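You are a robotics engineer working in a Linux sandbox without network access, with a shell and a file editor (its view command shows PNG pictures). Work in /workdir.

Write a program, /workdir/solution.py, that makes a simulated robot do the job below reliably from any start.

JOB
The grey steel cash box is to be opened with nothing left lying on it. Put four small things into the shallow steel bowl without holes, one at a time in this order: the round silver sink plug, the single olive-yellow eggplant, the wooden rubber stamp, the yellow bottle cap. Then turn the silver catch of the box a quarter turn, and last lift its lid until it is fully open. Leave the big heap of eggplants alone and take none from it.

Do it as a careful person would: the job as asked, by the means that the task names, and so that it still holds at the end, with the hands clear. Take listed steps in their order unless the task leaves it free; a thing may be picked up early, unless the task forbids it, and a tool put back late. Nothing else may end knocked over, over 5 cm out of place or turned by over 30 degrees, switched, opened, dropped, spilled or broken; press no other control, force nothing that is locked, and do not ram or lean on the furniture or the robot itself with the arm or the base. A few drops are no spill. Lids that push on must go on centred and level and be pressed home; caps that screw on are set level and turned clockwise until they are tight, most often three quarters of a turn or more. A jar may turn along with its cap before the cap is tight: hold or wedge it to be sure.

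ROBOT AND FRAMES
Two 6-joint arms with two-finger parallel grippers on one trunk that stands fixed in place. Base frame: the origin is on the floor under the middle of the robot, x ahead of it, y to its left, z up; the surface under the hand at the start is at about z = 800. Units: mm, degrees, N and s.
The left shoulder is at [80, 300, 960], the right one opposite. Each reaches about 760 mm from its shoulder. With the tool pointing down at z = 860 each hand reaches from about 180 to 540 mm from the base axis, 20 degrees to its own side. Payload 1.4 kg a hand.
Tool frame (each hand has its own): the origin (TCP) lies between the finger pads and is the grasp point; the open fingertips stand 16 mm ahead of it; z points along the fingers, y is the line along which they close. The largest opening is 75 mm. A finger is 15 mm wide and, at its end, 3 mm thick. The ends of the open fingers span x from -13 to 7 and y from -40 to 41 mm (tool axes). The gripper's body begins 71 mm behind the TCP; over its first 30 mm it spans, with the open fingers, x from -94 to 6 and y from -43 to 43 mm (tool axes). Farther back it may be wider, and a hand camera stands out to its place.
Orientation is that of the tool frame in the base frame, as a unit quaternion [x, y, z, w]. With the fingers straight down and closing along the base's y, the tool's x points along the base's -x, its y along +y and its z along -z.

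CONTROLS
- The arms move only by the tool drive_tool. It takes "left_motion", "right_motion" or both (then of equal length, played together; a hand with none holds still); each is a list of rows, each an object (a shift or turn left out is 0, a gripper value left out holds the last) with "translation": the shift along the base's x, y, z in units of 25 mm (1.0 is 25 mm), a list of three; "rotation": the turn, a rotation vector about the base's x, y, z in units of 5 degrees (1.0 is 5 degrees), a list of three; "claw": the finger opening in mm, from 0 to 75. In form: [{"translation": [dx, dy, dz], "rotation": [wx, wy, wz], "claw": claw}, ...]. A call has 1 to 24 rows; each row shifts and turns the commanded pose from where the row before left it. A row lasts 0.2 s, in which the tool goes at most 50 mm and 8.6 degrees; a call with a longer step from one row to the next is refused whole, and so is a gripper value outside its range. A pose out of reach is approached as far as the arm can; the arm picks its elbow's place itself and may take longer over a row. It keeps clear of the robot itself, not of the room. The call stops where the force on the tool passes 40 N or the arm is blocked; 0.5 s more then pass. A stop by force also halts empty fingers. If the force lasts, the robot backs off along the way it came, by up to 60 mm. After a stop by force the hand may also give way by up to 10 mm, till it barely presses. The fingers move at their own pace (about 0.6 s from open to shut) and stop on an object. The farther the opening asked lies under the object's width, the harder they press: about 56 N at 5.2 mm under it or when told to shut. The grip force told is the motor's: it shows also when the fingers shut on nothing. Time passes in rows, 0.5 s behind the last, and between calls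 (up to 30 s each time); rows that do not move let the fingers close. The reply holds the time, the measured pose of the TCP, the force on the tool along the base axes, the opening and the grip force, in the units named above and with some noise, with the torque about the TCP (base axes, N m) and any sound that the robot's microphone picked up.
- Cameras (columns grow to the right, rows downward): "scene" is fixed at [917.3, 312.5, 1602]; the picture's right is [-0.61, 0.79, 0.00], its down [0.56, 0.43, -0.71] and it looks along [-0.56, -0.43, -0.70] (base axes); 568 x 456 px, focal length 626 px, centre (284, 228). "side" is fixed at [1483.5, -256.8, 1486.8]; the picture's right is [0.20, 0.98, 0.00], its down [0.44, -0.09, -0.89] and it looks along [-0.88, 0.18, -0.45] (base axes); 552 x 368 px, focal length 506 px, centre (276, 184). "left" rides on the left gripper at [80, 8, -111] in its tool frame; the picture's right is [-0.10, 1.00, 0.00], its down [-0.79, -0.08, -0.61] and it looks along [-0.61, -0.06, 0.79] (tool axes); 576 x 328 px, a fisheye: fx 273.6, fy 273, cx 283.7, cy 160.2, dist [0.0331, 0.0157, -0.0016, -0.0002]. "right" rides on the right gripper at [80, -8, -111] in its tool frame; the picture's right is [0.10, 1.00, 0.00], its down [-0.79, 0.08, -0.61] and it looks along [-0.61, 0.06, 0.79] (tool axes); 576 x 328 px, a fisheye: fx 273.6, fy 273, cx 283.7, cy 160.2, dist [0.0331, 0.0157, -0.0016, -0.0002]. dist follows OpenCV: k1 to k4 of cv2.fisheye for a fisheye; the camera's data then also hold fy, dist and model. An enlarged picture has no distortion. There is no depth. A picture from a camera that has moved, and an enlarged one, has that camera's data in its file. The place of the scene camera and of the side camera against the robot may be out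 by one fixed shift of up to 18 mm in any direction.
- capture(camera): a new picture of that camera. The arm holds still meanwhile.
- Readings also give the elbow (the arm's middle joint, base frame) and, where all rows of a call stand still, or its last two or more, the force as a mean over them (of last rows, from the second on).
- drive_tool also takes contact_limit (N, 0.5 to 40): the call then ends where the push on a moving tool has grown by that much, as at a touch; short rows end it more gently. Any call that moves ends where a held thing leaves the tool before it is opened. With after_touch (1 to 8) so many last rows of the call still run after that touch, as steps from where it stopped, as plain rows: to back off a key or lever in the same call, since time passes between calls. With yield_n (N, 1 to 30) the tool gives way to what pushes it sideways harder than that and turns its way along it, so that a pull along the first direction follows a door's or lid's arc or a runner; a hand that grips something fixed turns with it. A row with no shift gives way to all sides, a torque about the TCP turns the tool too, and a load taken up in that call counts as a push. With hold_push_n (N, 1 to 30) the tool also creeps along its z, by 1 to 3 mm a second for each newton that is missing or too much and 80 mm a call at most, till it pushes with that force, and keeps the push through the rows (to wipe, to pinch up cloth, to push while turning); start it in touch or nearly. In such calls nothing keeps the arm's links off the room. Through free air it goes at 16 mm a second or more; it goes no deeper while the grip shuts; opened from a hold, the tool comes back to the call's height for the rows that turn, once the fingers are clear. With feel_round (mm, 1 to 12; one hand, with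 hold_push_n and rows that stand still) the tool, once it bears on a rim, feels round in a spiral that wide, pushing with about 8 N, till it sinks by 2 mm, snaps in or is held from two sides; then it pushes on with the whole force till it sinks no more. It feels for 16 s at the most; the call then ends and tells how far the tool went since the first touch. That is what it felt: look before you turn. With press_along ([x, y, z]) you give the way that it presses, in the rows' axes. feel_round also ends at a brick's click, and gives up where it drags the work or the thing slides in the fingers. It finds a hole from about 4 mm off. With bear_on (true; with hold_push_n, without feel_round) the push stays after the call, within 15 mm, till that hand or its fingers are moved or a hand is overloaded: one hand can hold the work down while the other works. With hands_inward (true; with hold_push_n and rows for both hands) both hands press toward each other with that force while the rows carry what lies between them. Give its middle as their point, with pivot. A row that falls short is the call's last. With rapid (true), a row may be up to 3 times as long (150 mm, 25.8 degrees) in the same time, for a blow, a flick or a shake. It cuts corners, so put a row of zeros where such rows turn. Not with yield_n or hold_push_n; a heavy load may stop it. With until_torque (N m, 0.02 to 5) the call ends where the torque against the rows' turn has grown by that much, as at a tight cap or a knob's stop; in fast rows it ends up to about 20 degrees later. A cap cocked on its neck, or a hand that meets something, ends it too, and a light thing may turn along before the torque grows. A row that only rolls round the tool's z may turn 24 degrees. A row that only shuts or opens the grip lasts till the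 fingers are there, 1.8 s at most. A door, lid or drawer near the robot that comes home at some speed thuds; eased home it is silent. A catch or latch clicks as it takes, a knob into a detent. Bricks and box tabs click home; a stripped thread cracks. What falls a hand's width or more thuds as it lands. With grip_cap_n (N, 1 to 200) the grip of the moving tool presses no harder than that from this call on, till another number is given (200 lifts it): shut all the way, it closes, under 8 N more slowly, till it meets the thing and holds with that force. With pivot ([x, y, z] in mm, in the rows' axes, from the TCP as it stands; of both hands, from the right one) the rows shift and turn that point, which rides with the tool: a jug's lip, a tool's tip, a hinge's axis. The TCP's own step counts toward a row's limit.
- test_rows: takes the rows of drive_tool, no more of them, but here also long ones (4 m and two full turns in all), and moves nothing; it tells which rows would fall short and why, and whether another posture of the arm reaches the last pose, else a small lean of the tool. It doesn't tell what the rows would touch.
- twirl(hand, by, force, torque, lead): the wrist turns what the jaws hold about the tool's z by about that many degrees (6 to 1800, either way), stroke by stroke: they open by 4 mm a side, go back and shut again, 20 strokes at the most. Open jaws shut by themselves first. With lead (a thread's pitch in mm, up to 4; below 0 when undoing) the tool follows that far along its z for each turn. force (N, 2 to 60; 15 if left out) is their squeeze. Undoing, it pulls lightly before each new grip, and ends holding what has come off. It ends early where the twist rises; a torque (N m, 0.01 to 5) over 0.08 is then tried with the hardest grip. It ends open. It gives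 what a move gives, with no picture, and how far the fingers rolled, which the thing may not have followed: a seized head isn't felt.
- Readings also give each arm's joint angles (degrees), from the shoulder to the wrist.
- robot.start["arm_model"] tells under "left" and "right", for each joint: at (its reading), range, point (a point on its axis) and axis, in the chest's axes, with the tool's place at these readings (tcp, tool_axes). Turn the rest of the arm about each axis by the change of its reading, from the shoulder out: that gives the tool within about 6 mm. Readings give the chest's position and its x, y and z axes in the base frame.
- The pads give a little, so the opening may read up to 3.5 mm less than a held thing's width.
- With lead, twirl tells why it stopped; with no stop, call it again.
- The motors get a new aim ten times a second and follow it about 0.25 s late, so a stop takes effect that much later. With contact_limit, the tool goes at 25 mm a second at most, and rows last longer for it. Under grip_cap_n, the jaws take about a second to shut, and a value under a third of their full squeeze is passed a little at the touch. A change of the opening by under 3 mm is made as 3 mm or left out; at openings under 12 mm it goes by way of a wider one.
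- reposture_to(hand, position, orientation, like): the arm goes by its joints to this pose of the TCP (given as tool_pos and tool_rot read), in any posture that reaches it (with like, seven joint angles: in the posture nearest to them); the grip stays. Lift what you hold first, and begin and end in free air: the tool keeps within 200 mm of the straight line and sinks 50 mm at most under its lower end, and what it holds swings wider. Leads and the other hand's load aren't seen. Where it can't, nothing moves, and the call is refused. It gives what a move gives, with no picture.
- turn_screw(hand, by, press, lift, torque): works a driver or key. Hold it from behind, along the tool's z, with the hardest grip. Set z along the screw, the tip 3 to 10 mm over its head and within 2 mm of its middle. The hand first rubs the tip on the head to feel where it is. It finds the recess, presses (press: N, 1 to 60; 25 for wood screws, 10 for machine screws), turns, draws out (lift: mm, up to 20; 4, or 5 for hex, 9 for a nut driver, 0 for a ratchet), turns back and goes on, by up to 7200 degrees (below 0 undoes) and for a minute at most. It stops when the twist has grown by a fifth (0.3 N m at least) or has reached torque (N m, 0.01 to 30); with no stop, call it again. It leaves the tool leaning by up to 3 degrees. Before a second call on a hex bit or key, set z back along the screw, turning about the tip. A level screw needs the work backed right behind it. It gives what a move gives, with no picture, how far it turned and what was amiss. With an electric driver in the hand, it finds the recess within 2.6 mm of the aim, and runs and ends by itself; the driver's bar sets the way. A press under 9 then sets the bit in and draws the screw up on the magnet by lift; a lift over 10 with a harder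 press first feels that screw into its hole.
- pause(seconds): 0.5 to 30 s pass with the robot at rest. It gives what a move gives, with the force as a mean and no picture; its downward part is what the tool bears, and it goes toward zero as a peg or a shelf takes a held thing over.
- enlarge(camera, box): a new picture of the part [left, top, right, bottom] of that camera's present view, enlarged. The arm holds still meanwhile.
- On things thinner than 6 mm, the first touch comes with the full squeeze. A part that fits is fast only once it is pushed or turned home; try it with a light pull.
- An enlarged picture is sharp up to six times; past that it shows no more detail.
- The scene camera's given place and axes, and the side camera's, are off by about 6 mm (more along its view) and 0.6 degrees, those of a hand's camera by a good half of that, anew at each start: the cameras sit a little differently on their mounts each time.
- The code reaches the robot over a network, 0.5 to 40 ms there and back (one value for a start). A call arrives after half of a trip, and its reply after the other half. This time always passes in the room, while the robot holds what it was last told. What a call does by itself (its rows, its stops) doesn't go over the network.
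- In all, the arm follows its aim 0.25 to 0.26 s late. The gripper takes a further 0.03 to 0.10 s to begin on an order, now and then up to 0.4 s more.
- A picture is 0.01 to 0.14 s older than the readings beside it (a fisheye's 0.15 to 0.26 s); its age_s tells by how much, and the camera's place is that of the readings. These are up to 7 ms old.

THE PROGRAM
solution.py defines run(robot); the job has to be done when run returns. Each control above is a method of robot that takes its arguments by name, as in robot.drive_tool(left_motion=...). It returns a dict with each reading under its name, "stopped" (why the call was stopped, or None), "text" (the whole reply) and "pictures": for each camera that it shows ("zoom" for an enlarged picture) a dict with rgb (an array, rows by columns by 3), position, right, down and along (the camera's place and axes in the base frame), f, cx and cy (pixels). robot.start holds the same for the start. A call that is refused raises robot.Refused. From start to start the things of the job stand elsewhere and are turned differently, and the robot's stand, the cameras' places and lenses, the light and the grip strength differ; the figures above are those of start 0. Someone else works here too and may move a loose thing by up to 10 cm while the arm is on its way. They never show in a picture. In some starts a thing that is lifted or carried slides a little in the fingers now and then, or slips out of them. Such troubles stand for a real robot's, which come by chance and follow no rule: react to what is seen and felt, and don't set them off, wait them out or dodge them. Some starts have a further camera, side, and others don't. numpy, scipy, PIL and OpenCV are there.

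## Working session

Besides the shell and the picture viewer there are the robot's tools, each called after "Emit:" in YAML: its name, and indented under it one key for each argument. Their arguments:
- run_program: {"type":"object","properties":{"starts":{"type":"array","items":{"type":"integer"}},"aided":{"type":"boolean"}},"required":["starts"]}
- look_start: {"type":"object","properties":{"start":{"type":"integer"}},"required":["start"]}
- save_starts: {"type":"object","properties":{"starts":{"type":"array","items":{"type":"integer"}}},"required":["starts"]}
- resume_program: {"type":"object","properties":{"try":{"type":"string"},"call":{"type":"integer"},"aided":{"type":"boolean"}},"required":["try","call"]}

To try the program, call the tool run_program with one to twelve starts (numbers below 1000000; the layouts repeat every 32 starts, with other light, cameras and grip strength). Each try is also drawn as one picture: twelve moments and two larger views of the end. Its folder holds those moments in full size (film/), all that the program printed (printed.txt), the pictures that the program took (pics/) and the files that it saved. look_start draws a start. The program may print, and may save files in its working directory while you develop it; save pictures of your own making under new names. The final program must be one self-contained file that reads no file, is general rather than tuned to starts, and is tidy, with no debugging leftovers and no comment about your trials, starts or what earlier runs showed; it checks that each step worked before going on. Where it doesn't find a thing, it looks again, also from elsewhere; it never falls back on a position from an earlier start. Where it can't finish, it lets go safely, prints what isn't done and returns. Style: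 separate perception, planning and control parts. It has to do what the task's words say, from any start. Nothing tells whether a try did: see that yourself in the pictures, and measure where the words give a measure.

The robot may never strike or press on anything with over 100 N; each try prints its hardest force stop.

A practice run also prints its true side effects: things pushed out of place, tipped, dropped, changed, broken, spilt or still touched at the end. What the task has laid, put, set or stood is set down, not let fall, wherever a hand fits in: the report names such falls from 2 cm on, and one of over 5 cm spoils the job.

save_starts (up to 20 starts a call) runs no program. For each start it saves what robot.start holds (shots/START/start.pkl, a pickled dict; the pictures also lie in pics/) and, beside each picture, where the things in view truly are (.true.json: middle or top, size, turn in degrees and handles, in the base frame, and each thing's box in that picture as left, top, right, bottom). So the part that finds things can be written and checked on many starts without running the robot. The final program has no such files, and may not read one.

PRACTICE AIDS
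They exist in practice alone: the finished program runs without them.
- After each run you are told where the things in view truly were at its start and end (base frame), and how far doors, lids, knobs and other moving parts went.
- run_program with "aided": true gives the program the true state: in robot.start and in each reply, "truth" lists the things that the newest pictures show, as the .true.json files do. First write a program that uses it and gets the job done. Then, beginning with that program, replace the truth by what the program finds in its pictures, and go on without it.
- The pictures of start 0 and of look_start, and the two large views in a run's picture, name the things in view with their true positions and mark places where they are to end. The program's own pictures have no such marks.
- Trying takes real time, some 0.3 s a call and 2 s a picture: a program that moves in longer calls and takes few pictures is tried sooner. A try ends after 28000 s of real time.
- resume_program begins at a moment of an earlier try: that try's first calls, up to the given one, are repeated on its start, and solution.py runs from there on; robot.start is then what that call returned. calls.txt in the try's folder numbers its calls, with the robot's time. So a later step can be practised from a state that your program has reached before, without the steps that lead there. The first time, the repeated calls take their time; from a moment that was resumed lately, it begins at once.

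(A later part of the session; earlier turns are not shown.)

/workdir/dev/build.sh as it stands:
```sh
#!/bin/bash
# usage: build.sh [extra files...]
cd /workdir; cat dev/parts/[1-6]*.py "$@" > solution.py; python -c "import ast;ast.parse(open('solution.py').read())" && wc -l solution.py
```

```bash
cd /workdir; cat dev/spy.py; echo ------; cat dev/resume.py; echo ------; cat dev/f_drop.py; echo -----; cat /tmp/x1.py; echo ----; cat /tmp/c.py; echo ----; cat /tmp/cs.py; ls runs | tail -30
```

```text
# ---- development add-on ----
import pickle, time, traceback
LOG=[]
def note(*a): LOG.append(' '.join(str(np.round(x,2 if isinstance(x,float) else 1)) if isinstance(x,(np.ndarray,float)) else str(x) for x in a))
class Spy:
    def __init__(s,robot): s.r=robot;s.start=robot.start;s.Refused=robot.Refused;s.log=[];s.T={};s.t=0;s.npic=0;s.take(robot.start);s.cpu=time.process_time();s.hook=None;s.after=None
    def take(s,r):
        s.t=r.get('t',s.t)
        for t in r.get('truth',[]):
            if t['name'] in ('plug','rubber stamp','lid','scale bowl','cash box','cash box catch','cash box lid') or t['name']=='eggplant' and t['centre'][0]<760:
                o=s.T.get(t['name'])
                if o and np.linalg.norm(np.subtract(o['centre'],t['centre']))>3: note('      [truth]',t['name'],np.array(o['centre']),'->',np.array(t['centre']),'tilt',t.get('tilt'))
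                s.T[t['name']]=t
    def __getattr__(s,n):
        def call(**kw):
            cpu=time.process_time()-s.cpu
            if cpu>4: note('      [cpu]',cpu)
            if s.hook: kw=s.hook(n,kw) or kw
            r=getattr(s.r,n)(**kw)
            if s.after: r=s.after(r);s.after=None
            s.take(r)
            if r.get('stopped'): note('      [stopped]',len(s.log),r['stopped'])
            for l in r.get('text','').split('\n'):
                if any(w in l.lower() for w in ('sound','heard','thud','click')): note('      [sound]',len(s.log),l[:160])
            s.log.append((n,kw,{k:v for k,v in r.items() if k!='pictures'},dict(s.T)));s.cpu=time.process_time();return r
        return call
SPY=[None];VIEWS=[]
def show(x):
    if isinstance(x,Finding): return 'none' if x.frame is None else f'{np.round(x.frame[:3,3],1)} yaw {bearing(x.frame[:3,0]):.1f} up {x.frame[2,2]:.2f} s {x.score:.2f}'
    if isinstance(x,Fit): return f'{np.round(x.values,1)} {x.hits:.0f}/{x.count}'
    if isinstance(x,np.ndarray) and x.shape==(6,6): return 'sd'+str(np.round(np.sqrt(np.diag(x)),1))
    if isinstance(x,np.ndarray): return str(np.round(x[:3,3] if x.shape==(4,4) else x,1))
    if isinstance(x,Grasp): return f'{show(x.hand)} lean {np.degrees(np.arccos(-x.hand[2,2])):.0f} cost {x.cost:.0f}'
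    if isinstance(x,Shape): return [k for k in SHAPES if SHAPES[k] is x][0]
    if isinstance(x,Arm): return x.side
    if isinstance(x,View): return f'v{getattr(x,"n","")}'
    if isinstance(x,tuple): return '('+', '.join(show(a) for a in x)+')'
    if isinstance(x,(float,np.floating)): return f'{x:.2f}'
    if isinstance(x,(str,int,bool,np.bool_)) or x is None: return str(x)
    return '.'
DEPTH=[0]
def traced(f,name,top=False,quiet=False):
    def g(*a,**k):
        if top and DEPTH[0]: return f(*a,**k)
        if not top: note(f'[{len(SPY[0].log)} t{SPY[0].t:.0f}]',name,*[show(x) for x in a[1:]])
        DEPTH[0]+=top
        try: r=f(*a,**k)
        finally: DEPTH[0]-=top
        if top and not (name=='fit_thing' and r.score<0.005): note('   ',name,*[show(x) for x in (a if name!='sight_box' else (a[0],a[1],a[4]))],'=>',show(r))
        elif top: pass
        elif r is not None and not quiet: note('    <=',name,show(r))
        return r
    return g
for _n in 'find_box face_box find_bowl fit_box fit_bowl fit_thing find_thing sight_box find_catch_angle find_lid_angle fit_open_box'.split():
    globals()[_n]=traced(globals()[_n],_n,True)
for _n in 'survey seek places_to_seek calibrate put_in_bowl pick check_things check_bowl place set_down give_back turn_catch catch_stroke open_lid measure_lid'.split():
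    for _c in (Job,Watch):
        if hasattr(_c,_n): setattr(_c,_n,traced(getattr(_c,_n),_n))
_print=print
def print(*a): note('>>>',*a);_print(*a)
Planner.grasp=traced(Planner.grasp,'grasp')
def _after(cls,name,say):
    f=getattr(cls,name)
    def g(self,*a,**k):
        r=f(self,*a,**k);say(self,r,*a);return r
    setattr(cls,name,g)
_after(Arm,'grip',lambda s,r,*a: note('    grip',s.side,float(s.width),float(s.reply[s.side+'_grip_force']),s.hand[:3,3]))
_after(Arm,'settle',lambda s,r,g: note('    settle',s.side,g[:3,3],'err',s.hand[:3,3]-g[:3,3],'F',np.array(s.reply[s.side+'_contact_force'])))
_after(Arm,'open',lambda s,r,*a: note('    open',s.side,float(s.width),s.hand[:3,3],'F',np.array(s.reply[s.side+'_contact_force'])))
def _view(s,r,*a):
    r.n=len(VIEWS);VIEWS.append(dict(call=len(SPY[0].log),camera=r.camera.copy(),focal=r.focal,centre=r.centre,dist=r.dist,jpg=cv2.imencode('.png',r.rgb[...,::-1])[1],free=np.packbits(r.free),args=[x for x in a if isinstance(x,(str,float,int,np.ndarray))]))
for _n in ('whole','zoom','from_hand'): _after(Cameras,_n,_view)
def faults(job,spy): pass
def run(robot):
    np.set_printoptions(suppress=True,linewidth=200)
    SPY[0]=spy=Spy(robot);LOG.clear();VIEWS.clear()
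    try:
        job=Job(spy);faults(job,spy);job.run()
    except Exception:
        note(traceback.format_exc());print(traceback.format_exc()[-600:])
    finally:
        open('log.txt','w').write('\n'.join(LOG));pickle.dump(spy.log,open('calls.pkl','wb'));pickle.dump(VIEWS,open('views.pkl','wb'))
------


# ---- development add-on: start from a resumed moment ----
def resumed(robot):
    """A start dict with pictures, for a program that begins in mid-run."""
    r=robot.drive_tool(left_motion=[{'claw':75.},{},{}],right_motion=[{'claw':75.},{},{}])
    pics={c:robot.capture(camera=c)['pictures'][c] for c in ('scene','left','right')}
    return {**robot.start,**r,'pictures':pics}
class Wrapped:
    def __init__(s,robot): s.r=robot;s.start=resumed(robot);s.Refused=robot.Refused
    def __getattr__(s,n): return getattr(s.r,n)
def experiment(job,spy): job.run()
def run(robot):
    np.set_printoptions(suppress=True,linewidth=200)
    SPY[0]=spy=Spy(Wrapped(robot));LOG.clear();VIEWS.clear()
    try:
        job=Job(spy)
        for arm in job.arms:
            arm.parking=np.array([-45.5,15,87.5,77.5,90,0.])
            if not arm.parked: arm.rise(40);arm.follow([arm.parking],30)
        experiment(job,spy)
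    except Exception:
        note(traceback.format_exc());print(traceback.format_exc()[-600:])
    finally:
        open('log.txt','w').write('\n'.join(LOG));pickle.dump(spy.log,open('calls.pkl','wb'));pickle.dump(VIEWS,open('views.pkl','wb'))
------

def faults(job,spy):
    """two things are let slip once, at a random moment of the carry"""
    rng=np.random.default_rng(int(abs(spy.start['right_tool_pos'][0]*1000+spy.start['left_tool_pos'][1]*77)))
    todo=set(rng.choice(ORDER,2,replace=False))
    def hook(n,kw):
        a=job.worker
        if n=='drive_tool' and a.load and a.load.name in todo and len(kw.get('right_motion',[]))>11:
            todo.discard(a.load.name);rows=[dict(r) for r in kw['right_motion']];k=int(rng.integers(0,min(len(rows)-4,19)))
            note('!!! drop',a.load.name,'row',k,'of',len(rows))
            rows=rows[:k+2];rows[k]['claw']=a.load.width+14
            spy.after=lambda r: dict(r,stopped='injected slip')
            return dict(kw,right_motion=rows+[{},{'claw':0.0},{},{}])
    spy.hook=hook
-----
def experiment(job,spy):
    w,scene,arm=job.watch,job.scene,job.worker
    w.cameras.choose('scene');w.park();w.locate()
    d=unit(np.array([13,-65,0.]));axes=turn(47*np.cross(UP,d))
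    scene.things={'plug':pose(scene.bowl+[-13,65,37]-13.5*axes[:,2],axes)}
    SHAPES['plug'].lying_hold=SHAPES['plug'].hold
    job.put_in_bowl('plug');w.park()
----
import sys,pickle,numpy as np
np.set_printoptions(suppress=True,precision=1,linewidth=200)
L=pickle.load(open(f'/workdir/runs/{sys.argv[1]}/calls.pkl','rb'))
cmd=None
for i,(n,kw,r,T) in enumerate(L):
    if 'left_motion' in kw:
        d=np.sum([np.array(x.get('translation',[0,0,0]))*25. for x in kw['left_motion']],0)
        cmd=(np.array(r['left_tool_pos']) if cmd is None else cmd+d)
        print(i,len(kw['left_motion']),'d',d,'pos',np.array(r['left_tool_pos']),'pos-sum',np.array(r['left_tool_pos'])-cmd,'F',np.array(r['left_contact_force']),'q',np.array(r['left_joint angles']))
        if 'hold_push_n' in kw: print(r['text'][:900])
----
import glob,pickle,re,numpy as np,sys
from scipy.spatial.transform import Rotation as R
rows=[]
for d in [x for p in sys.argv[1:] for x in sorted(glob.glob(f'/workdir/runs/{p}*'))]:
    try: L=pickle.load(open(d+'/calls.pkl','rb'));lines=open(d+'/log.txt').read().split('\n')
    except FileNotFoundError: continue
    errs=[];on=False
    for l in lines:
        if 'catch_stroke [' in l: on=True
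        m=re.search(r'settle right \[(.*?)\] err \[(.*?)\]',l)
        if on and m: errs.append(np.array(m[2].split(),float));on=False
    k=0
    for i,(n,kw,r,T) in enumerate(L):
        if kw.get('grip_cap_n')==30 and k<len(errs):
            j=i
            while L[j][0]!='capture': j-=1
            hov=L[j-1][2]['right_joint angles'][3]
            lean=np.degrees(np.arccos(-R.from_quat(r['right_tool_rot']).as_matrix()[2,2]))
            zs=[x[2]['right_tool_pos'][2]-r['right_tool_pos'][2] for x in L[i+1:i+3]]
            rows.append((hov,d[-12:],k,r['right_joint angles'][3],round(lean),errs[k].tolist(),r['right_width'],np.round(zs,1).tolist(),i-j));k+=1
for r in sorted(rows): print(*r)
020_start2013
020_start2014
020_start2015
020_start2016
020_start2017
020_start2018
020_start2019
020_start2020
020_start2021
020_start2022
020_start2023
021_start2024
021_start2025
021_start2026
021_start2027
021_start2028
021_start2029
021_start2030
021_start2031
021_start2032
021_start2033
021_start2034
021_start2035
022_start2033
022_start2034
023_start2033
024_start2033
025_start2033
026_start2033
027_start2033
```

```bash
cd /workdir; cat dev/parts/40_planning.py
```

```text
# ======================================================================================
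# Planning: poses and ways that the arm reaches with room to spare.
# ======================================================================================

def cuboid_distance(points, low, high):
    beyond = np.maximum(low - points, points - high)
    return np.linalg.norm(np.maximum(beyond, 0), axis=1) + np.minimum(beyond.max(1), 0)


def bowl_distance(scene, points):
    section = np.stack([scene.from_bowl(points), points[:, 2] - TABLE_Z], 1)
    starts, runs = BOWL_PROFILE[:-1], np.diff(BOWL_PROFILE, axis=0)
    offsets = section[:, None] - starts
    shares = np.clip((offsets * runs).sum(-1) / (runs ** 2).sum(-1), 0, 1)
    distance = np.linalg.norm(offsets - shares[..., None] * runs, axis=-1).min(1)
    under = (section[:, 0] < BOWL_RADIUS) & (section[:, 1] < np.interp(section[:, 0], *BOWL_PROFILE.T))
    return np.where(under, -distance, distance)


def distances(scene, points, skip=()):
    """How far each point is from everything in the scene but the parts named in `skip`."""
    found = [np.full(len(points), 1000.0)]
    if "table" not in skip:
        found.append(points[:, 2] - TABLE_Z)
    if "box" not in skip:
        found.append(cuboid_distance(carry(inverse(scene.box), points), np.r_[-BOX_HALF, 0], np.r_[BOX_HALF, HINGE[2]]))
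    if "lid" not in skip:
        local = carry(inverse(scene.lid()), points)
        found.append(cuboid_distance(local, np.r_[-BOX_HALF, HINGE[2]], np.r_[BOX_HALF, BOX_HEIGHT]))
        found.append(cuboid_distance(local, np.r_[0, -TAB_HALF, HINGE[2]], np.r_[TAB_END, TAB_HALF, BOX_HEIGHT]))
    if "catch" not in skip:
        local = carry(inverse(scene.catch()), points)
        found.append(cuboid_distance(local, WING_LOW - 18 * UP, WING_HIGH))
        found.append(cuboid_distance(local, TONGUE_LOW, TONGUE_HIGH))
    if "bowl" not in skip:
        found.append(bowl_distance(scene, points))
    found = np.min(found, 0)
    for name, frame in scene.things.items():
        near = np.linalg.norm(points - frame[:3, 3], axis=1) < 120
        if name not in skip and near.any():
            found[near] = np.minimum(found[near], SHAPES[name].distance(carry(inverse(frame), points[near])))
    return found


SUPPORTS = ("table", "box", "lid", "bowl")


@dataclass
class Load:
    """A thing in the hand: its pose in the tool frame, the fingers' opening on it, the hand's pose as it took it."""
    name: str
    frame: np.ndarray
    width: float
    origin: np.ndarray

    @property
    def points(self):
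        return carry(self.frame, SHAPES[self.name].points)


@dataclass
class Grasp:
    hand: np.ndarray
    hover: np.ndarray
    opening: float
    cost: float


class Planner:
    LEANS = np.arange(10, 66, 5)
    WRIST_RADIUS = 45.0
    RELEASE = 16.0      # How far the fingers open to let go.
    # Where each thing is wished in the bowl: outward from the shoulder, and to the left.
    SPOTS = {"plug": (-8, 28), "eggplant": (42, 8), "stamp": (12, -32), "cap": (-38, -18)}

    def __init__(self, calibration, scene):
        self.chain, self.calibration, self.scene = calibration.chain, calibration, scene
        self.hands = {}

    def azimuth(self, point):
        return bearing(point - self.chain.points[0])

    def joints(self, hand, margin=4.0, seed=None):
        """Joint angles for a pose of the hand, none nearer to its end than `margin`; else None."""
        if seed is None:
            seed = self.chain.home + [self.azimuth(hand[:3, 3]) * self.chain.axes[0, 2], 10, -15, -10, 0, 0]
            roll = turn_between(self.chain.forward(seed), hand) @ hand[:3, 2]
            seed[5] += roll * np.sign(self.chain.axes[5] @ self.chain.tool[:3, 2])
        q = self.calibration.solve(hand, seed)
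        if q is None:
            return None
        q[5] = wrap(q[5])
        return q if self.chain.margin(q) >= margin else None

    def hand_points(self, opening):
        opening = round(opening / 2) * 2
        if opening not in self.hands:
            self.hands[opening] = hand_points(opening)
        return self.hands[opening]

    def room(self, hand, opening, skip=()):
        return distances(self.scene, carry(hand, self.hand_points(opening)), skip).min()

    def arm_room(self, q, opening, load=None, skip=()):
        """The least distance of the hand, its load, the wrist and the forearm from the scene."""
        hand, joints = self.calibration.hand(q), self.chain.links(q)[1]
        points = carry(hand, self.hand_points(opening))
        if load:
            points = np.vstack([points, carry(hand, load.points[::3])])
        links = np.vstack([joints[3:5], spaced(joints[2], joints[3], 50)])
        return min(distances(self.scene, points, skip).min(), distances(self.scene, links).min() - self.WRIST_RADIUS)

    def raised(self, q, height):
        """Joint angles with the hand that much higher, leaned outward as far as that needs."""
        hand = shifted(self.calibration.hand(q), height * UP)
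        outward = np.cross(heading(self.azimuth(hand[:3, 3])), UP)
        for lean in range(0, 41, 5):
            higher = self.joints(turned_about(hand, hand[:3, 3], lean * outward), seed=q)
            if higher is not None:
                return higher
        return None

    def route(self, start, goal, opening, load=None):
        """The lowest way between two postures that keeps clear; it rises at either end if need be.

        A load is brought down as early as there is room for that.
        """
        def room(path):
            steps = [q for a, b in zip(path, path[1:]) for q in np.linspace(a, b, int(np.abs(b - a).max() / 2.5) + 2)]
            rooms = np.array([self.arm_room(q, opening, load) for q in steps])
            places = np.array([self.chain.forward(q)[:3, 3] for q in steps])
            wanted = np.minimum(rooms[0] - 3 + 0.3 * np.linalg.norm(places - places[0], axis=1),
                                rooms[-1] - 3 + 0.3 * np.linalg.norm(places - places[-1], axis=1))
            return (rooms - np.minimum(wanted, 16)).min()

        heights = [self.calibration.hand(q)[2, 3] for q in (start, goal)]
        best = (-np.inf, None)
        for level in [min(heights)] + list(max(heights) + np.array([0, 20, 45, 80, 130, 200])):
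            vias = [self.raised(q, level - z) for q, z in zip((start, goal), heights) if level > z + 3]
            if all(via is not None for via in vias):
                sloping = [[start, vias[0], goal]] if load and len(vias) == 2 else []
                for path in sloping + [[start, *vias, goal]]:
                    best = max(best, (room(path), path), key=lambda entry: entry[0])
                    if best[0] >= 0:
                        return path[1:]
        if best[0] < -10:
            raise Trouble("there is no clear way for the arm")
        return best[1][1:]

    def lookouts(self, point, off_axis, distance):
        """Poses, on one side after the other, from which the camera sees a point that far off the fingers' axis."""
        seen = CAMERA_PLACE + distance * turn([0, -off_axis, 0]) @ UP
        for swerve in (0, 20, -20, 40, -40):
            for lean in self.LEANS[1:]:
                axes = tool_axes(self.azimuth(point) + swerve, lean)
                hand = pose(point - axes @ seen, axes)
                q = self.joints(hand)
                if q is not None and self.arm_room(q, WIDEST) > 25:
                    yield hand
                    break

    def grasp(self, name, target):
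        """The best way to take a thing where it is that also lets it be set down round `target`; or None."""
        frame, azimuth = self.scene.things[name], self.azimuth(target)
        hold = SHAPES[name].hold_for(frame)
        spot, opening, found = carry(frame, hold.height * UP), min(hold.width + 26, WIDEST), []
        near_side = target - 35 * heading(azimuth) + (hold.height + 55) * UP
        leans = [lean for lean in self.LEANS if self.joints(pose(near_side, tool_axes(azimuth, lean))) is not None]
        for swerve, lean in itertools.product((0, -15, 15, -30, 30, -50, 50, -75, 75), leans):
            for axes in self.closings(tool_axes(self.azimuth(spot) + swerve, lean), frame):
                hand = pose(spot - axes @ [-1.5, 0, hold.depth], axes)
                lift = max(0, 2.0 - self.room(hand, opening, skip=(*self.scene.things, "catch")))
                hand = shifted(hand, lift * UP)
                hover = shifted(hand, 48 * unit(UP * 0.7 - axes[:, 2]))
                q, above = self.joints(hand, 6), (hover, shifted(hand, 28 * UP))
                if q is None or lift > 9 or any(self.joints(near, 2, q) is None for near in above):
                    continue
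                ways = [blend(hand, hover, share) for share in (0, 0.5, 1)]
                room = min(self.room(way, opening, skip=(name, *SUPPORTS)) for way in ways)
                if room > 1 and min(self.room(way, opening, skip=(name,)) for way in ways) > 0:
                    cost = lean + 0.3 * abs(swerve) + 4 * max(0, 12 - room) + 1.2 * max(0, 16 - self.chain.margin(q))
                    found.append(Grasp(hand, hover, opening, cost + 2 * max(0, lift - 4)))
        for grasp in sorted(found, key=lambda grasp: grasp.cost)[:15]:
            if self.placing(Load(name, inverse(grasp.hand) @ frame, hold.width, grasp.hand), target) is not None:
                return grasp
        return None

    @staticmethod
    def closings(axes, frame):
        """The tool's axes as they are for an upright thing, else rolled to close across the thing."""
        if upright(frame):
            return [axes]
        across = unit(np.cross(axes[:, 2], frame[:3, 2]))
        return [np.stack([np.cross(y, axes[:, 2]), y, axes[:, 2]], 1) for y in (across, -across)]

    def lift(self, hand, load):
        """The pose a little above, and a little to a side if the load has more room to rise there."""
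        points = np.vstack([self.hand_points(load.width), load.points])

        def room(goal):
            rising = np.vstack([carry(shifted(goal, height * UP), points) for height in (-8, 8, 24)])
            return min(distances(self.scene, rising).min(), 6) if self.joints(goal, 2) is not None else -np.inf

        return max((shifted(hand, shift) for shift in (28 * UP, *ring(14, 28, 8))), key=room)

    def placing(self, load, target):
        """The pose of the hand that sets its load down round `target`, as upright as it was taken; or None."""
        scene, azimuth, opening, options = self.scene, self.azimuth(target), min(load.width + self.RELEASE, WIDEST), []
        wish = target + scene.in_bowl(target) * turn(azimuth * UP) @ np.r_[self.SPOTS[load.name], 0]
        steps = np.arange(-54, 55, 6)
        spots = target + np.array([(x, y, 0) for x in steps for y in steps if np.hypot(x, y) < 56])
        others = (load.name, *SUPPORTS)
        for swerve in (0, -20, 20, -40, 40, -65, 65):
            axes = turn((azimuth + swerve - bearing(load.origin[:3, 2])) * UP) @ load.origin[:3, :3]
            hanging = load.points @ axes.T
            for spot in spots:
                place = spot - hanging.mean(0)
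                place[2] += (scene.floor(hanging + place) - (hanging + place)[:, 2]).max()
                crowding = max(0, 9 - distances(scene, (hanging + place)[::2], skip=others).min())
                perched = (hanging + place)[:, 2].min() - scene.floor(target)
                cost = 0.3 * np.linalg.norm(spot - wish) + 0.1 * abs(swerve) + 3 * crowding + 2.5 * perched
                options.append((cost, pose(place, axes)))
        best = (np.inf, None)
        for cost, lowest in sorted(options, key=lambda option: option[0])[:400]:
            if cost >= best[0]:
                break
            for lift in range(0, 17, 2):
                goal = shifted(lowest, lift * UP)
                if (distances(scene, carry(goal, load.points), skip=others).min() > -1
                        and self.room(goal, opening, skip=(load.name,)) > 0):
                    q = self.joints(goal, 5)
                    if q is not None and self.joints(shifted(goal, 45 * UP), 2, q) is not None:
                        cost += 2 * lift + 3 * max(0, 10 - self.room(goal, opening, skip=others))
                        best = min(best, (cost, goal), key=lambda option: option[0])
                    break
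        return best[1]

    def press(self):
        """The pose in which the fingertips bear on the lid, in the corner farthest from the catch."""
        spot = carry(self.scene.box, [-48, -66, BOX_HEIGHT])
        for lean in self.LEANS[2:]:
            axes = tool_axes(self.azimuth(spot), lean)
            hand = pose(spot - FINGERTIP * axes[:, 2], axes)
            if all(self.joints(shifted(hand, height * UP)) is not None for height in (0, 50)):
                return hand
        raise Trouble("the second hand does not reach the box")

    def on_wing(self, angle, flip, lean, lift=0.0):
        """The hand with its fingertips on the two faces of the catch's wing."""
        catch = self.scene.catch(angle)
        z = tool_axes(self.azimuth(catch[:3, 3]), lean)[:, 2]
        x = flip * unit(np.cross(catch[:3, 1], z))
        axes = np.stack([x, np.cross(z, x), z], 1)
        hand = pose(carry(catch, (WING_LOW + WING_HIGH) / 2) - axes @ [-3, 0, 10], axes)
        lowest = carry(hand, self.hand_points(6))[:, 2].min()
        return shifted(hand, (catch[2, 3] + WING_LOW[2] + 3.0 - lowest + lift) * UP)

    def catch_stroke(self, first):
        """The angles through which one grip turns the catch, at most a little past its stop; and the hand's poses."""
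        wanted, options = np.linspace(first, CATCH_OPEN + 6, int((CATCH_OPEN - first) / 5) + 2), []
        for flip, lean in itertools.product((1, -1), (0, 4, 8, 12, 16, 20, 25, 30)):
            def reached(angle):
                return all(self.joints(self.on_wing(angle, flip, lean, lift), margin) is not None
                           for lift, margin in ((0, 5), (25, 2)))

            angles = list(itertools.takewhile(reached, wanted))
            if len(angles) > 1:
                bend = self.joints(self.on_wing(first, flip, lean, 25), 2)[Chain.ELBOW]
                options.append((angles[-1] - 0.4 * lean - 0.8 * max(0, 44 - bend), angles, flip, lean))
        if not options:
            raise Trouble("the hand does not reach the catch")
        _, angles, flip, lean = max(options, key=lambda option: option[0])
        return angles, [self.on_wing(angle, flip, lean) for angle in angles]

    def under_tab(self, angle, radius, gap, dip, side):
        """The open hand on edge, its lower fingertip `gap` under the lid at `radius` from the hinge."""
        axes = tool_axes(bearing(-self.scene.box[:3, 0]), 90 - dip, 90 * side)
        tip = carry(self.scene.lid(angle), HINGE + [radius, 0, -gap])
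        return pose(tip - axes @ [-3, -np.sign(axes[2, 1]) * WIDEST / 2, FINGERTIP], axes)

    def lid_stroke(self):
        """Poses that bring a finger before the tab and under it, and those that then swing the lid open."""
        first, best = self.scene.lid_angle, (0.0, None)
        angles = np.linspace(first, LID_OPEN + 1, int((LID_OPEN - first) / 10) + 2)
        for side, dip in itertools.product((1, -1), (20, 28)):
            def hand(angle, radius, gap):
                return self.under_tab(angle, radius, gap, np.interp(angle, (60, 100), (dip, dip - 5)), side)

            radii = np.interp(angles, (35, 80), (158, 146))
            approach = [hand(first, radius, 12) for radius in (205, 185, radii[0])]
            swing = [hand(angle, radius, 0) for angle, radius in zip(angles, radii)]
            postures = [self.joints(way, 0) for way in approach + swing]
            if all(q is not None for q in postures):
                room = min(min(self.chain.margin(q), self.arm_room(q, WIDEST, skip=("lid", "box", "catch")), 15)
                           for q in postures)
                best = max(best, (room - 0.1 * (dip - 20), (approach, swing)), key=lambda option: option[0])
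        if best[1] is None:
            raise Trouble("the hand has no way to the lid's tab")
        return best[1]
```

```bash
cd /workdir; dev/build.sh dev/spy.py
```

```text
1861 solution.py
```

Emit:
run_program:
  starts: [3060,3061,3062,3063,3064,3065,3066,3067,3068,3069,3070,3071]
  aided: true

```text
start 3060: the program ran to its end; ended at 342 s after 174 calls; force stops 0; side effects: none; picture: runs/028_start3060/film.png
truly, at the start (base frame, mm): plug middle [447.0, -18.0, 880.0], turned -90.0 degrees; scale bowl middle [547.0, -273.0, 822.0], turned -104.0 degrees; eggplant middle [437.0, 96.0, 894.0], turned -121.0 degrees; rubber stamp middle [505.0, 52.0, 906.0], turned -120.0 degrees; lid middle [392.0, 46.0, 873.0], turned -90.0 degrees; cash box catch middle [457.0, -68.0, 873.0], turned to 0.0 degrees (shut 0.0, open 90.0); cash box lid middle [439.0, 28.0, 865.0], turned to -0.0 degrees (shut 0.0, open 100.0); cash box middle [437.0, 24.0, 834.0], turned -120.0 degrees; weathered board middle [798.0, -477.0, 808.0], turned -95.0 degrees
truly, at the end (base frame, mm): plug middle [542.0, -242.0, 817.0], turned -110.0 degrees; scale bowl middle [546.0, -272.0, 822.0], turned -105.0 degrees; eggplant middle [591.0, -269.0, 831.0], turned -165.0 degrees; rubber stamp middle [548.0, -309.0, 843.0], turned -156.0 degrees; lid middle [493.0, -278.0, 813.0], turned -111.0 degrees; cash box catch middle [451.0, -71.0, 873.0], turned to 90.0 degrees (shut 0.0, open 90.0); cash box lid middle [487.0, 110.0, 940.0], turned to 100.0 degrees (shut 0.0, open 100.0); dotted cloth middle [581.0, -752.0, 837.0], its own corners [[446.0, -622.0, 801.0], [461.0, -867.0, 801.0], [708.0, -887.0, 801.0], [708.0, -610.0, 801.0]], 55%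 lying open
truly, parts that move: cash box catch turns from 0 (shut) to 90 (open) degrees: 0 at the start, 0 to 90 on the way, 90 at the end; cash box lid turns from 0 (shut) to 100 (open) degrees: -0 at the start, -0 to 100 on the way, 100 at the end
The job is done.

start 3061: the program ran to its end; ended at 349 s after 178 calls; force stops 0; side effects: none; picture: runs/028_start3061/film.png
truly, at the start (base frame, mm): plug middle [447.0, 32.0, 880.0], turned -90.0 degrees; scale bowl middle [545.0, -207.0, 822.0], turned -105.0 degrees; eggplant middle [437.0, 146.0, 894.0], turned -121.0 degrees; rubber stamp middle [505.0, 102.0, 906.0], turned -120.0 degrees; lid middle [392.0, 96.0, 873.0], turned -90.0 degrees; cash box catch middle [457.0, -18.0, 873.0], turned to 0.0 degrees (shut 0.0, open 90.0); cash box lid middle [439.0, 78.0, 865.0], turned to -0.0 degrees (shut 0.0, open 100.0); cash box middle [437.0, 74.0, 834.0], turned -120.0 degrees; weathered board middle [798.0, -427.0, 808.0], turned -95.0 degrees; dotted cloth middle [581.0, -702.0, 837.0], its own corners [[446.0, -572.0, 801.0], [461.0, -817.0, 801.0], [708.0, -837.0, 801.0], [708.0, -560.0, 801.0]], 55% lying open
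truly, at the end (base frame, mm): plug middle [535.0, -182.0, 817.0], turned -137.0 degrees; scale bowl middle [545.0, -207.0, 822.0], turned -105.0 degrees; eggplant middle [590.0, -192.0, 831.0], turned -161.0 degrees; rubber stamp middle [557.0, -239.0, 843.0], turned -152.0 degrees; lid middle [498.0, -232.0, 813.0], turned -130.0 degrees; cash box catch middle [447.0, -21.0, 873.0], turned to 90.0 degrees (shut 0.0, open 90.0); cash box lid middle [486.0, 159.0, 940.0], turned to 100.0 degrees (shut 0.0, open 100.0); dotted cloth middle [581.0, -702.0, 837.0], its own corners [[446.0, -572.0, 801.0], [461.0, -817.0, 801.0], [708.0, -837.0, 801.0], [708.0, -560.0, 801.0]], 55% lying open
truly, parts that move: cash box catch turns from 0 (shut) to 90 (open) degrees: 0 at the start, 0 to 90 on the way, 90 at the end; cash box lid turns from 0 (shut) to 100 (open) degrees: -0 at the start, -0 to 100 on the way, 100 at the end
The job is done.

start 3062: the program ran to its end; ended at 372 s after 189 calls; force stops 0; side effects: none; picture: runs/028_start3062/film.png
truly, at the start (base frame, mm): plug middle [497.0, 32.0, 880.0], turned -90.0 degrees; scale bowl middle [611.0, -203.0, 822.0], turned 17.0 degrees; eggplant middle [487.0, 146.0, 894.0], turned -121.0 degrees; rubber stamp middle [555.0, 102.0, 906.0], turned -120.0 degrees; lid middle [442.0, 96.0, 873.0], turned -90.0 degrees; cash box catch middle [507.0, -18.0, 873.0], turned to 0.0 degrees (shut 0.0, open 90.0); cash box lid middle [489.0, 78.0, 865.0], turned to -0.0 degrees (shut 0.0, open 100.0); cash box middle [487.0, 74.0, 834.0], turned -120.0 degrees
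truly, at the end (base frame, mm): plug middle [600.0, -177.0, 817.0], turned -134.0 degrees; scale bowl middle [611.0, -203.0, 822.0], turned 17.0 degrees; eggplant middle [652.0, -197.0, 831.0], turned -157.0 degrees; rubber stamp middle [616.0, -236.0, 843.0], turned -148.0 degrees; lid middle [564.0, -221.0, 812.0], turned -127.0 degrees; cash box catch middle [497.0, -21.0, 873.0], turned to 90.0 degrees (shut 0.0, open 90.0); cash box lid middle [536.0, 159.0, 940.0], turned to 100.0 degrees (shut 0.0, open 100.0); dotted cloth middle [631.0, -702.0, 837.0], its own corners [[496.0, -572.0, 801.0], [511.0, -817.0, 801.0], [758.0, -837.0, 801.0], [758.0, -560.0, 801.0]], 55% lying open
truly, parts that move: cash box catch turns from 0 (shut) to 90 (open) degrees: 0 at the start, 0 to 90 on the way, 90 at the end; cash box lid turns from 0 (shut) to 100 (open) degrees: -0 at the start, -0 to 100 on the way, 100 at the end
The job is done.

start 3063: the program ran to its end; ended at 437 s after 224 calls; force stops 0; side effects: none; picture: runs/028_start3063/film.png
truly, at the start (base frame, mm): plug middle [497.0, 32.0, 880.0], turned -90.0 degrees; scale bowl middle [608.0, -180.0, 822.0], turned 10.0 degrees; eggplant middle [487.0, 146.0, 894.0], turned -121.0 degrees; rubber stamp middle [555.0, 102.0, 906.0], turned -120.0 degrees; lid middle [442.0, 96.0, 873.0], turned -90.0 degrees; cash box catch middle [507.0, -18.0, 873.0], turned to 0.0 degrees (shut 0.0, open 90.0); cash box lid middle [489.0, 78.0, 865.0], turned to -0.0 degrees (shut 0.0, open 100.0); cash box middle [487.0, 74.0, 834.0], turned -120.0 degrees
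truly, at the end (base frame, mm): plug middle [595.0, -156.0, 817.0], turned -99.0 degrees; scale bowl middle [608.0, -180.0, 822.0], turned 10.0 degrees; eggplant middle [644.0, -165.0, 831.0], turned -154.0 degrees; rubber stamp middle [625.0, -213.0, 843.0], turned -166.0 degrees; lid middle [566.0, -211.0, 812.0], turned -122.0 degrees; cash box catch middle [498.0, -21.0, 873.0], turned to 90.0 degrees (shut 0.0, open 90.0); cash box lid middle [537.0, 159.0, 940.0], turned to 100.0 degrees (shut 0.0, open 100.0); dotted cloth middle [631.0, -702.0, 837.0], its own corners [[496.0, -572.0, 801.0], [511.0, -817.0, 801.0], [758.0, -837.0, 801.0], [758.0, -560.0, 801.0]], 55% lying open
truly, parts that move: cash box catch turns from 0 (shut) to 90 (open) degrees: 0 at the start, 0 to 90 on the way, 90 at the end; cash box lid turns from 0 (shut) to 100 (open) degrees: -0 at the start, -0 to 100 on the way, 100 at the end
Trouble: the right arm stopped short: stopped in row 8 (right hand): the held thing left the tool; the commanded pose is now the measured one.
The job is done.

start 3064: the program ran to its end; ended at 371 s after 191 calls; force stops 0; side effects: none; picture: runs/028_start3064/film.png
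truly, at the start (base frame, mm): plug middle [497.0, 32.0, 880.0], turned -90.0 degrees; scale bowl middle [560.0, -206.0, 822.0], turned 81.0 degrees; eggplant middle [487.0, 146.0, 894.0], turned -121.0 degrees; rubber stamp middle [555.0, 102.0, 906.0], turned -120.0 degrees; lid middle [442.0, 96.0, 873.0], turned -90.0 degrees; cash box catch middle [507.0, -18.0, 873.0], turned to 0.0 degrees (shut 0.0, open 90.0); cash box lid middle [489.0, 78.0, 865.0], turned to -0.0 degrees (shut 0.0, open 100.0); cash box middle [487.0, 74.0, 834.0], turned -120.0 degrees
truly, at the end (base frame, mm): plug middle [546.0, -184.0, 817.0], turned -102.0 degrees; scale bowl middle [560.0, -206.0, 822.0], turned 80.0 degrees; eggplant middle [598.0, -199.0, 831.0], turned -158.0 degrees; rubber stamp middle [571.0, -249.0, 843.0], turned -167.0 degrees; lid middle [517.0, -242.0, 814.0], turned -124.0 degrees; cash box catch middle [497.0, -21.0, 873.0], turned to 90.0 degrees (shut 0.0, open 90.0); cash box lid middle [536.0, 159.0, 940.0], turned to 100.0 degrees (shut 0.0, open 100.0); dotted cloth middle [631.0, -702.0, 837.0], its own corners [[496.0, -572.0, 801.0], [511.0, -817.0, 801.0], [758.0, -837.0, 801.0], [758.0, -560.0, 801.0]], 55% lying open
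truly, parts that move: cash box catch turns from 0 (shut) to 90 (open) degrees: 0 at the start, 0 to 90 on the way, 90 at the end; cash box lid turns from 0 (shut) to 100 (open) degrees: -0 at the start, -0 to 100 on the way, 100 at the end
The job is done.

start 3065: the program ran to its end; ended at 384 s after 198 calls; force stops 0; side effects: none; picture: runs/028_start3065/film.png
truly, at the start (base frame, mm): plug middle [447.0, 32.0, 880.0], turned -90.0 degrees; scale bowl middle [554.0, -174.0, 822.0], turned 99.0 degrees; eggplant middle [437.0, 146.0, 894.0], turned -121.0 degrees; rubber stamp middle [505.0, 102.0, 906.0], turned -120.0 degrees; lid middle [392.0, 96.0, 873.0], turned -90.0 degrees; cash box catch middle [457.0, -18.0, 873.0], turned to 0.0 degrees (shut 0.0, open 90.0); cash box lid middle [439.0, 78.0, 865.0], turned to -0.0 degrees (shut 0.0, open 100.0); cash box middle [437.0, 74.0, 834.0], turned -120.0 degrees; weathered board middle [798.0, -427.0, 808.0], turned -95.0 degrees; dotted cloth middle [581.0, -702.0, 837.0], its own corners [[446.0, -572.0, 801.0], [461.0, -817.0, 801.0], [708.0, -837.0, 801.0], [708.0, -560.0, 801.0]], 55% lying open
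truly, at the end (base frame, mm): plug middle [538.0, -150.0, 817.0], turned -120.0 degrees; scale bowl middle [554.0, -174.0, 822.0], turned 98.0 degrees; eggplant middle [594.0, -157.0, 831.0], turned -156.0 degrees; rubber stamp middle [572.0, -206.0, 843.0], turned -147.0 degrees; lid middle [507.0, -197.0, 813.0], turned -126.0 degrees; cash box catch middle [447.0, -21.0, 873.0], turned to 90.0 degrees (shut 0.0, open 90.0); cash box lid middle [487.0, 158.0, 940.0], turned to 100.0 degrees (shut 0.0, open 100.0); dotted cloth middle [581.0, -702.0, 837.0], its own corners [[446.0, -572.0, 801.0], [461.0, -817.0, 801.0], [708.0, -837.0, 801.0], [708.0, -560.0, 801.0]], 55% lying open
truly, parts that move: cash box catch turns from 0 (shut) to 90 (open) degrees: 0 at the start, 0 to 90 on the way, 90 at the end; cash box lid turns from 0 (shut) to 100 (open) degrees: -0 at the start, -0 to 100 on the way, 100 at the end
Trouble: the plug is not seen where it was.
The job is done.

start 3066: the program ran to its end; ended at 353 s after 183 calls; force stops 0; side effects: none; picture: runs/028_start3066/film.png
truly, at the start (base frame, mm): plug middle [447.0, 32.0, 880.0], turned -90.0 degrees; scale bowl middle [535.0, -210.0, 822.0], turned 125.0 degrees; eggplant middle [437.0, 146.0, 894.0], turned -121.0 degrees; rubber stamp middle [505.0, 102.0, 906.0], turned -120.0 degrees; lid middle [392.0, 96.0, 873.0], turned -90.0 degrees; cash box catch middle [457.0, -18.0, 873.0], turned to 0.0 degrees (shut 0.0, open 90.0); cash box lid middle [439.0, 78.0, 865.0], turned to -0.0 degrees (shut 0.0, open 100.0); cash box middle [437.0, 74.0, 834.0], turned -120.0 degrees; weathered board middle [798.0, -427.0, 808.0], turned -95.0 degrees; dotted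 cloth middle [581.0, -702.0, 837.0], its own corners [[446.0, -572.0, 801.0], [461.0, -817.0, 801.0], [708.0, -837.0, 801.0], [708.0, -560.0, 801.0]], 55% lying open
truly, at the end (base frame, mm): plug middle [523.0, -186.0, 817.0], turned -106.0 degrees; scale bowl middle [534.0, -210.0, 822.0], turned 125.0 degrees; eggplant middle [575.0, -201.0, 831.0], turned -160.0 degrees; rubber stamp middle [550.0, -241.0, 843.0], turned -172.0 degrees; lid middle [488.0, -233.0, 812.0], turned -130.0 degrees; cash box catch middle [447.0, -21.0, 873.0], turned to 90.0 degrees (shut 0.0, open 90.0); cash box lid middle [486.0, 159.0, 940.0], turned to 100.0 degrees (shut 0.0, open 100.0); dotted cloth middle [581.0, -702.0, 837.0], its own corners [[446.0, -572.0, 801.0], [461.0, -817.0, 801.0], [708.0, -837.0, 801.0], [708.0, -560.0, 801.0]], 55% lying open
truly, parts that move: cash box catch turns from 0 (shut) to 90 (open) degrees: 0 at the start, 0 to 90 on the way, 90 at the end; cash box lid turns from 0 (shut) to 100 (open) degrees: -0 at the start, -0 to 100 on the way, 100 at the end
The job is done.

start 3067: the program ran to its end; ended at 377 s after 186 calls; force stops 0; side effects: none; picture: runs/028_start3067/film.png
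truly, at the start (base frame, mm): plug middle [397.0, -18.0, 880.0], turned -90.0 degrees; scale bowl middle [526.0, -223.0, 822.0], turned 10.0 degrees; eggplant middle [387.0, 96.0, 894.0], turned -121.0 degrees; rubber stamp middle [455.0, 52.0, 906.0], turned -120.0 degrees; lid middle [342.0, 46.0, 873.0], turned -90.0 degrees; cash box catch middle [407.0, -68.0, 873.0], turned to 0.0 degrees (shut 0.0, open 90.0); cash box lid middle [389.0, 28.0, 865.0], turned to -0.0 degrees (shut 0.0, open 100.0); cash box middle [387.0, 24.0, 834.0], turned -120.0 degrees; weathered board middle [748.0, -477.0, 808.0], turned -95.0 degrees; clear bag middle [808.0, 189.0, 854.0], its own corners [[663.0, 210.0, 856.0], [692.0, 102.0, 857.0], [951.0, 168.0, 854.0], [922.0, 273.0, 838.0]], 99% lying open; clear bag middle [810.0, 150.0, 860.0], its own corners [[705.0, 242.0, 854.0], [668.0, 144.0, 858.0], [919.0, 61.0, 864.0], [948.0, 167.0, 861.0]], 95% lying open; cardboard box middle [816.0, 153.0, 868.0], turned -90.0 degrees
truly, at the end (base frame, mm): plug middle [512.0, -202.0, 817.0], turned -104.0 degrees; scale bowl middle [525.0, -227.0, 822.0], turned 12.0 degrees; eggplant middle [570.0, -216.0, 831.0], turned -160.0 degrees; rubber stamp middle [544.0, -261.0, 843.0], turned -150.0 degrees; lid middle [484.0, -257.0, 812.0], turned -128.0 degrees; cash box catch middle [398.0, -71.0, 873.0], turned to 88.2 degrees (shut 0.0, open 90.0); cash box lid middle [436.0, 109.0, 940.0], turned to 100.0 degrees (shut 0.0, open 100.0); dotted cloth middle [531.0, -752.0, 837.0], its own corners [[396.0, -622.0, 801.0], [411.0, -867.0, 801.0], [658.0, -887.0, 801.0], [658.0, -610.0, 801.0]], 55% lying open
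truly, parts that move: cash box catch turns from 0 (shut) to 90 (open) degrees: 0 at the start, 0 to 88.2 on the way, 88.2 at the end; cash box lid turns from 0 (shut) to 100 (open) degrees: -0 at the start, -0 to 100 on the way, 100 at the end
The job is done.

start 3068: the program ran to its end; ended at 339 s after 173 calls; force stops 0; side effects: none; picture: runs/028_start3068/film.png
truly, at the start (base frame, mm): plug middle [447.0, -18.0, 880.0], turned -90.0 degrees; scale bowl middle [472.0, -258.0, 822.0], turned -171.0 degrees; eggplant middle [437.0, 96.0, 894.0], turned -121.0 degrees; rubber stamp middle [505.0, 52.0, 906.0], turned -120.0 degrees; lid middle [392.0, 46.0, 873.0], turned -90.0 degrees; cash box catch middle [457.0, -68.0, 873.0], turned to 0.0 degrees (shut 0.0, open 90.0); cash box lid middle [439.0, 28.0, 865.0], turned to -0.0 degrees (shut 0.0, open 100.0); cash box middle [437.0, 24.0, 834.0], turned -120.0 degrees; weathered board middle [798.0, -477.0, 808.0], turned -95.0 degrees
truly, at the end (base frame, mm): plug middle [458.0, -233.0, 817.0], turned -107.0 degrees; scale bowl middle [471.0, -262.0, 822.0], turned -169.0 degrees; eggplant middle [531.0, -270.0, 823.0], turned -153.0 degrees; rubber stamp middle [484.0, -290.0, 843.0], turned -171.0 degrees; lid middle [425.0, -287.0, 813.0], turned -128.0 degrees; cash box catch middle [451.0, -71.0, 873.0], turned to 90.0 degrees (shut 0.0, open 90.0); cash box lid middle [487.0, 110.0, 940.0], turned to 100.0 degrees (shut 0.0, open 100.0); dotted cloth middle [581.0, -752.0, 837.0], its own corners [[446.0, -622.0, 801.0], [461.0, -867.0, 801.0], [708.0, -887.0, 801.0], [708.0, -610.0, 801.0]], 55% lying open
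truly, parts that move: cash box catch turns from 0 (shut) to 90 (open) degrees: 0 at the start, 0 to 90 on the way, 90 at the end; cash box lid turns from 0 (shut) to 100 (open) degrees: -0 at the start, -0 to 100 on the way, 100 at the end
The job is done.

start 3069: the program ran to its end; ended at 344 s after 176 calls; force stops 0; side effects: none; picture: runs/028_start3069/film.png
truly, at the start (base frame, mm): plug middle [447.0, -18.0, 880.0], turned -90.0 degrees; scale bowl middle [572.0, -239.0, 822.0], turned -113.0 degrees; eggplant middle [437.0, 96.0, 894.0], turned -121.0 degrees; rubber stamp middle [505.0, 52.0, 906.0], turned -120.0 degrees; lid middle [392.0, 46.0, 873.0], turned -90.0 degrees; cash box catch middle [457.0, -68.0, 873.0], turned to 0.0 degrees (shut 0.0, open 90.0); cash box lid middle [439.0, 28.0, 865.0], turned to -0.0 degrees (shut 0.0, open 100.0); cash box middle [437.0, 24.0, 834.0], turned -120.0 degrees; weathered board middle [798.0, -477.0, 808.0], turned -95.0 degrees
truly, at the end (base frame, mm): plug middle [559.0, -215.0, 817.0], turned -120.0 degrees; scale bowl middle [572.0, -239.0, 822.0], turned -113.0 degrees; eggplant middle [612.0, -231.0, 831.0], turned -161.0 degrees; rubber stamp middle [579.0, -276.0, 843.0], turned -170.0 degrees; lid middle [525.0, -262.0, 813.0], turned -148.0 degrees; cash box catch middle [450.0, -71.0, 873.0], turned to 90.0 degrees (shut 0.0, open 90.0); cash box lid middle [487.0, 109.0, 940.0], turned to 100.0 degrees (shut 0.0, open 100.0); dotted cloth middle [581.0, -752.0, 837.0], its own corners [[446.0, -622.0, 801.0], [461.0, -867.0, 801.0], [708.0, -887.0, 801.0], [708.0, -610.0, 801.0]], 55% lying open
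truly, parts that move: cash box catch turns from 0 (shut) to 90 (open) degrees: 0 at the start, 0 to 90 on the way, 90 at the end; cash box lid turns from 0 (shut) to 100 (open) degrees: -0 at the start, -0 to 100 on the way, 100 at the end
The job is done.

start 3070: the program ran to its end; ended at 366 s after 188 calls; force stops 0; side effects: none; picture: runs/028_start3070/film.png
truly, at the start (base frame, mm): plug middle [497.0, 32.0, 880.0], turned -90.0 degrees; scale bowl middle [590.0, -216.0, 822.0], turned 12.0 degrees; eggplant middle [487.0, 146.0, 894.0], turned -121.0 degrees; rubber stamp middle [555.0, 102.0, 906.0], turned -120.0 degrees; lid middle [442.0, 96.0, 873.0], turned -90.0 degrees; cash box catch middle [507.0, -18.0, 873.0], turned to 0.0 degrees (shut 0.0, open 90.0); cash box lid middle [489.0, 78.0, 865.0], turned to -0.0 degrees (shut 0.0, open 100.0); cash box middle [487.0, 74.0, 834.0], turned -120.0 degrees
truly, at the end (base frame, mm): plug middle [579.0, -193.0, 817.0], turned -104.0 degrees; scale bowl middle [590.0, -216.0, 822.0], turned 12.0 degrees; eggplant middle [637.0, -206.0, 831.0], turned -161.0 degrees; rubber stamp middle [601.0, -247.0, 843.0], turned -150.0 degrees; lid middle [543.0, -239.0, 813.0], turned -127.0 degrees; cash box catch middle [497.0, -21.0, 873.0], turned to 90.0 degrees (shut 0.0, open 90.0); cash box lid middle [536.0, 159.0, 940.0], turned to 100.0 degrees (shut 0.0, open 100.0); dotted cloth middle [631.0, -702.0, 837.0], its own corners [[496.0, -572.0, 801.0], [511.0, -817.0, 801.0], [758.0, -837.0, 801.0], [758.0, -560.0, 801.0]], 55% lying open
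truly, parts that move: cash box catch turns from 0 (shut) to 90 (open) degrees: 0 at the start, 0 to 90 on the way, 90 at the end; cash box lid turns from 0 (shut) to 100 (open) degrees: -0 at the start, -0 to 100 on the way, 100 at the end
The job is done.

start 3071: the program ran to its end; ended at 398 s after 210 calls; force stops 0; side effects: none; picture: runs/028_start3071/film.png
truly, at the start (base frame, mm): plug middle [447.0, -18.0, 880.0], turned -90.0 degrees; scale bowl middle [484.0, -230.0, 822.0], turned 100.0 degrees; eggplant middle [437.0, 96.0, 894.0], turned -121.0 degrees; rubber stamp middle [505.0, 52.0, 906.0], turned -120.0 degrees; lid middle [392.0, 46.0, 873.0], turned -90.0 degrees; cash box catch middle [457.0, -68.0, 873.0], turned to 0.0 degrees (shut 0.0, open 90.0); cash box lid middle [439.0, 28.0, 865.0], turned to -0.0 degrees (shut 0.0, open 100.0); cash box middle [437.0, 24.0, 834.0], turned -120.0 degrees; weathered board middle [798.0, -477.0, 808.0], turned -95.0 degrees
truly, at the end (base frame, mm): plug middle [472.0, -208.0, 817.0], turned -99.0 degrees; scale bowl middle [483.0, -232.0, 822.0], turned 101.0 degrees; eggplant middle [540.0, -252.0, 820.0], turned -176.0 degrees; rubber stamp middle [484.0, -270.0, 843.0], turned -167.0 degrees; lid middle [432.0, -245.0, 813.0], turned -143.0 degrees; cash box catch middle [452.0, -71.0, 873.0], turned to 90.0 degrees (shut 0.0, open 90.0); cash box lid middle [487.0, 110.0, 940.0], turned to 100.0 degrees (shut 0.0, open 100.0); dotted cloth middle [581.0, -752.0, 837.0], its own corners [[446.0, -622.0, 801.0], [461.0, -867.0, 801.0], [708.0, -887.0, 801.0], [708.0, -610.0, 801.0]], 55% lying open
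truly, parts that move: cash box catch turns from 0 (shut) to 90 (open) degrees: 0 at the start, 0 to 90 on the way, 90 at the end; cash box lid turns from 0 (shut) to 100 (open) degrees: -0 at the start, -0 to 100 on the way, 100 at the end
Trouble: the right arm stopped short: stopped in row 6 (right hand): the held thing left the tool; the commanded pose is now the measured one.
The job is done.
```

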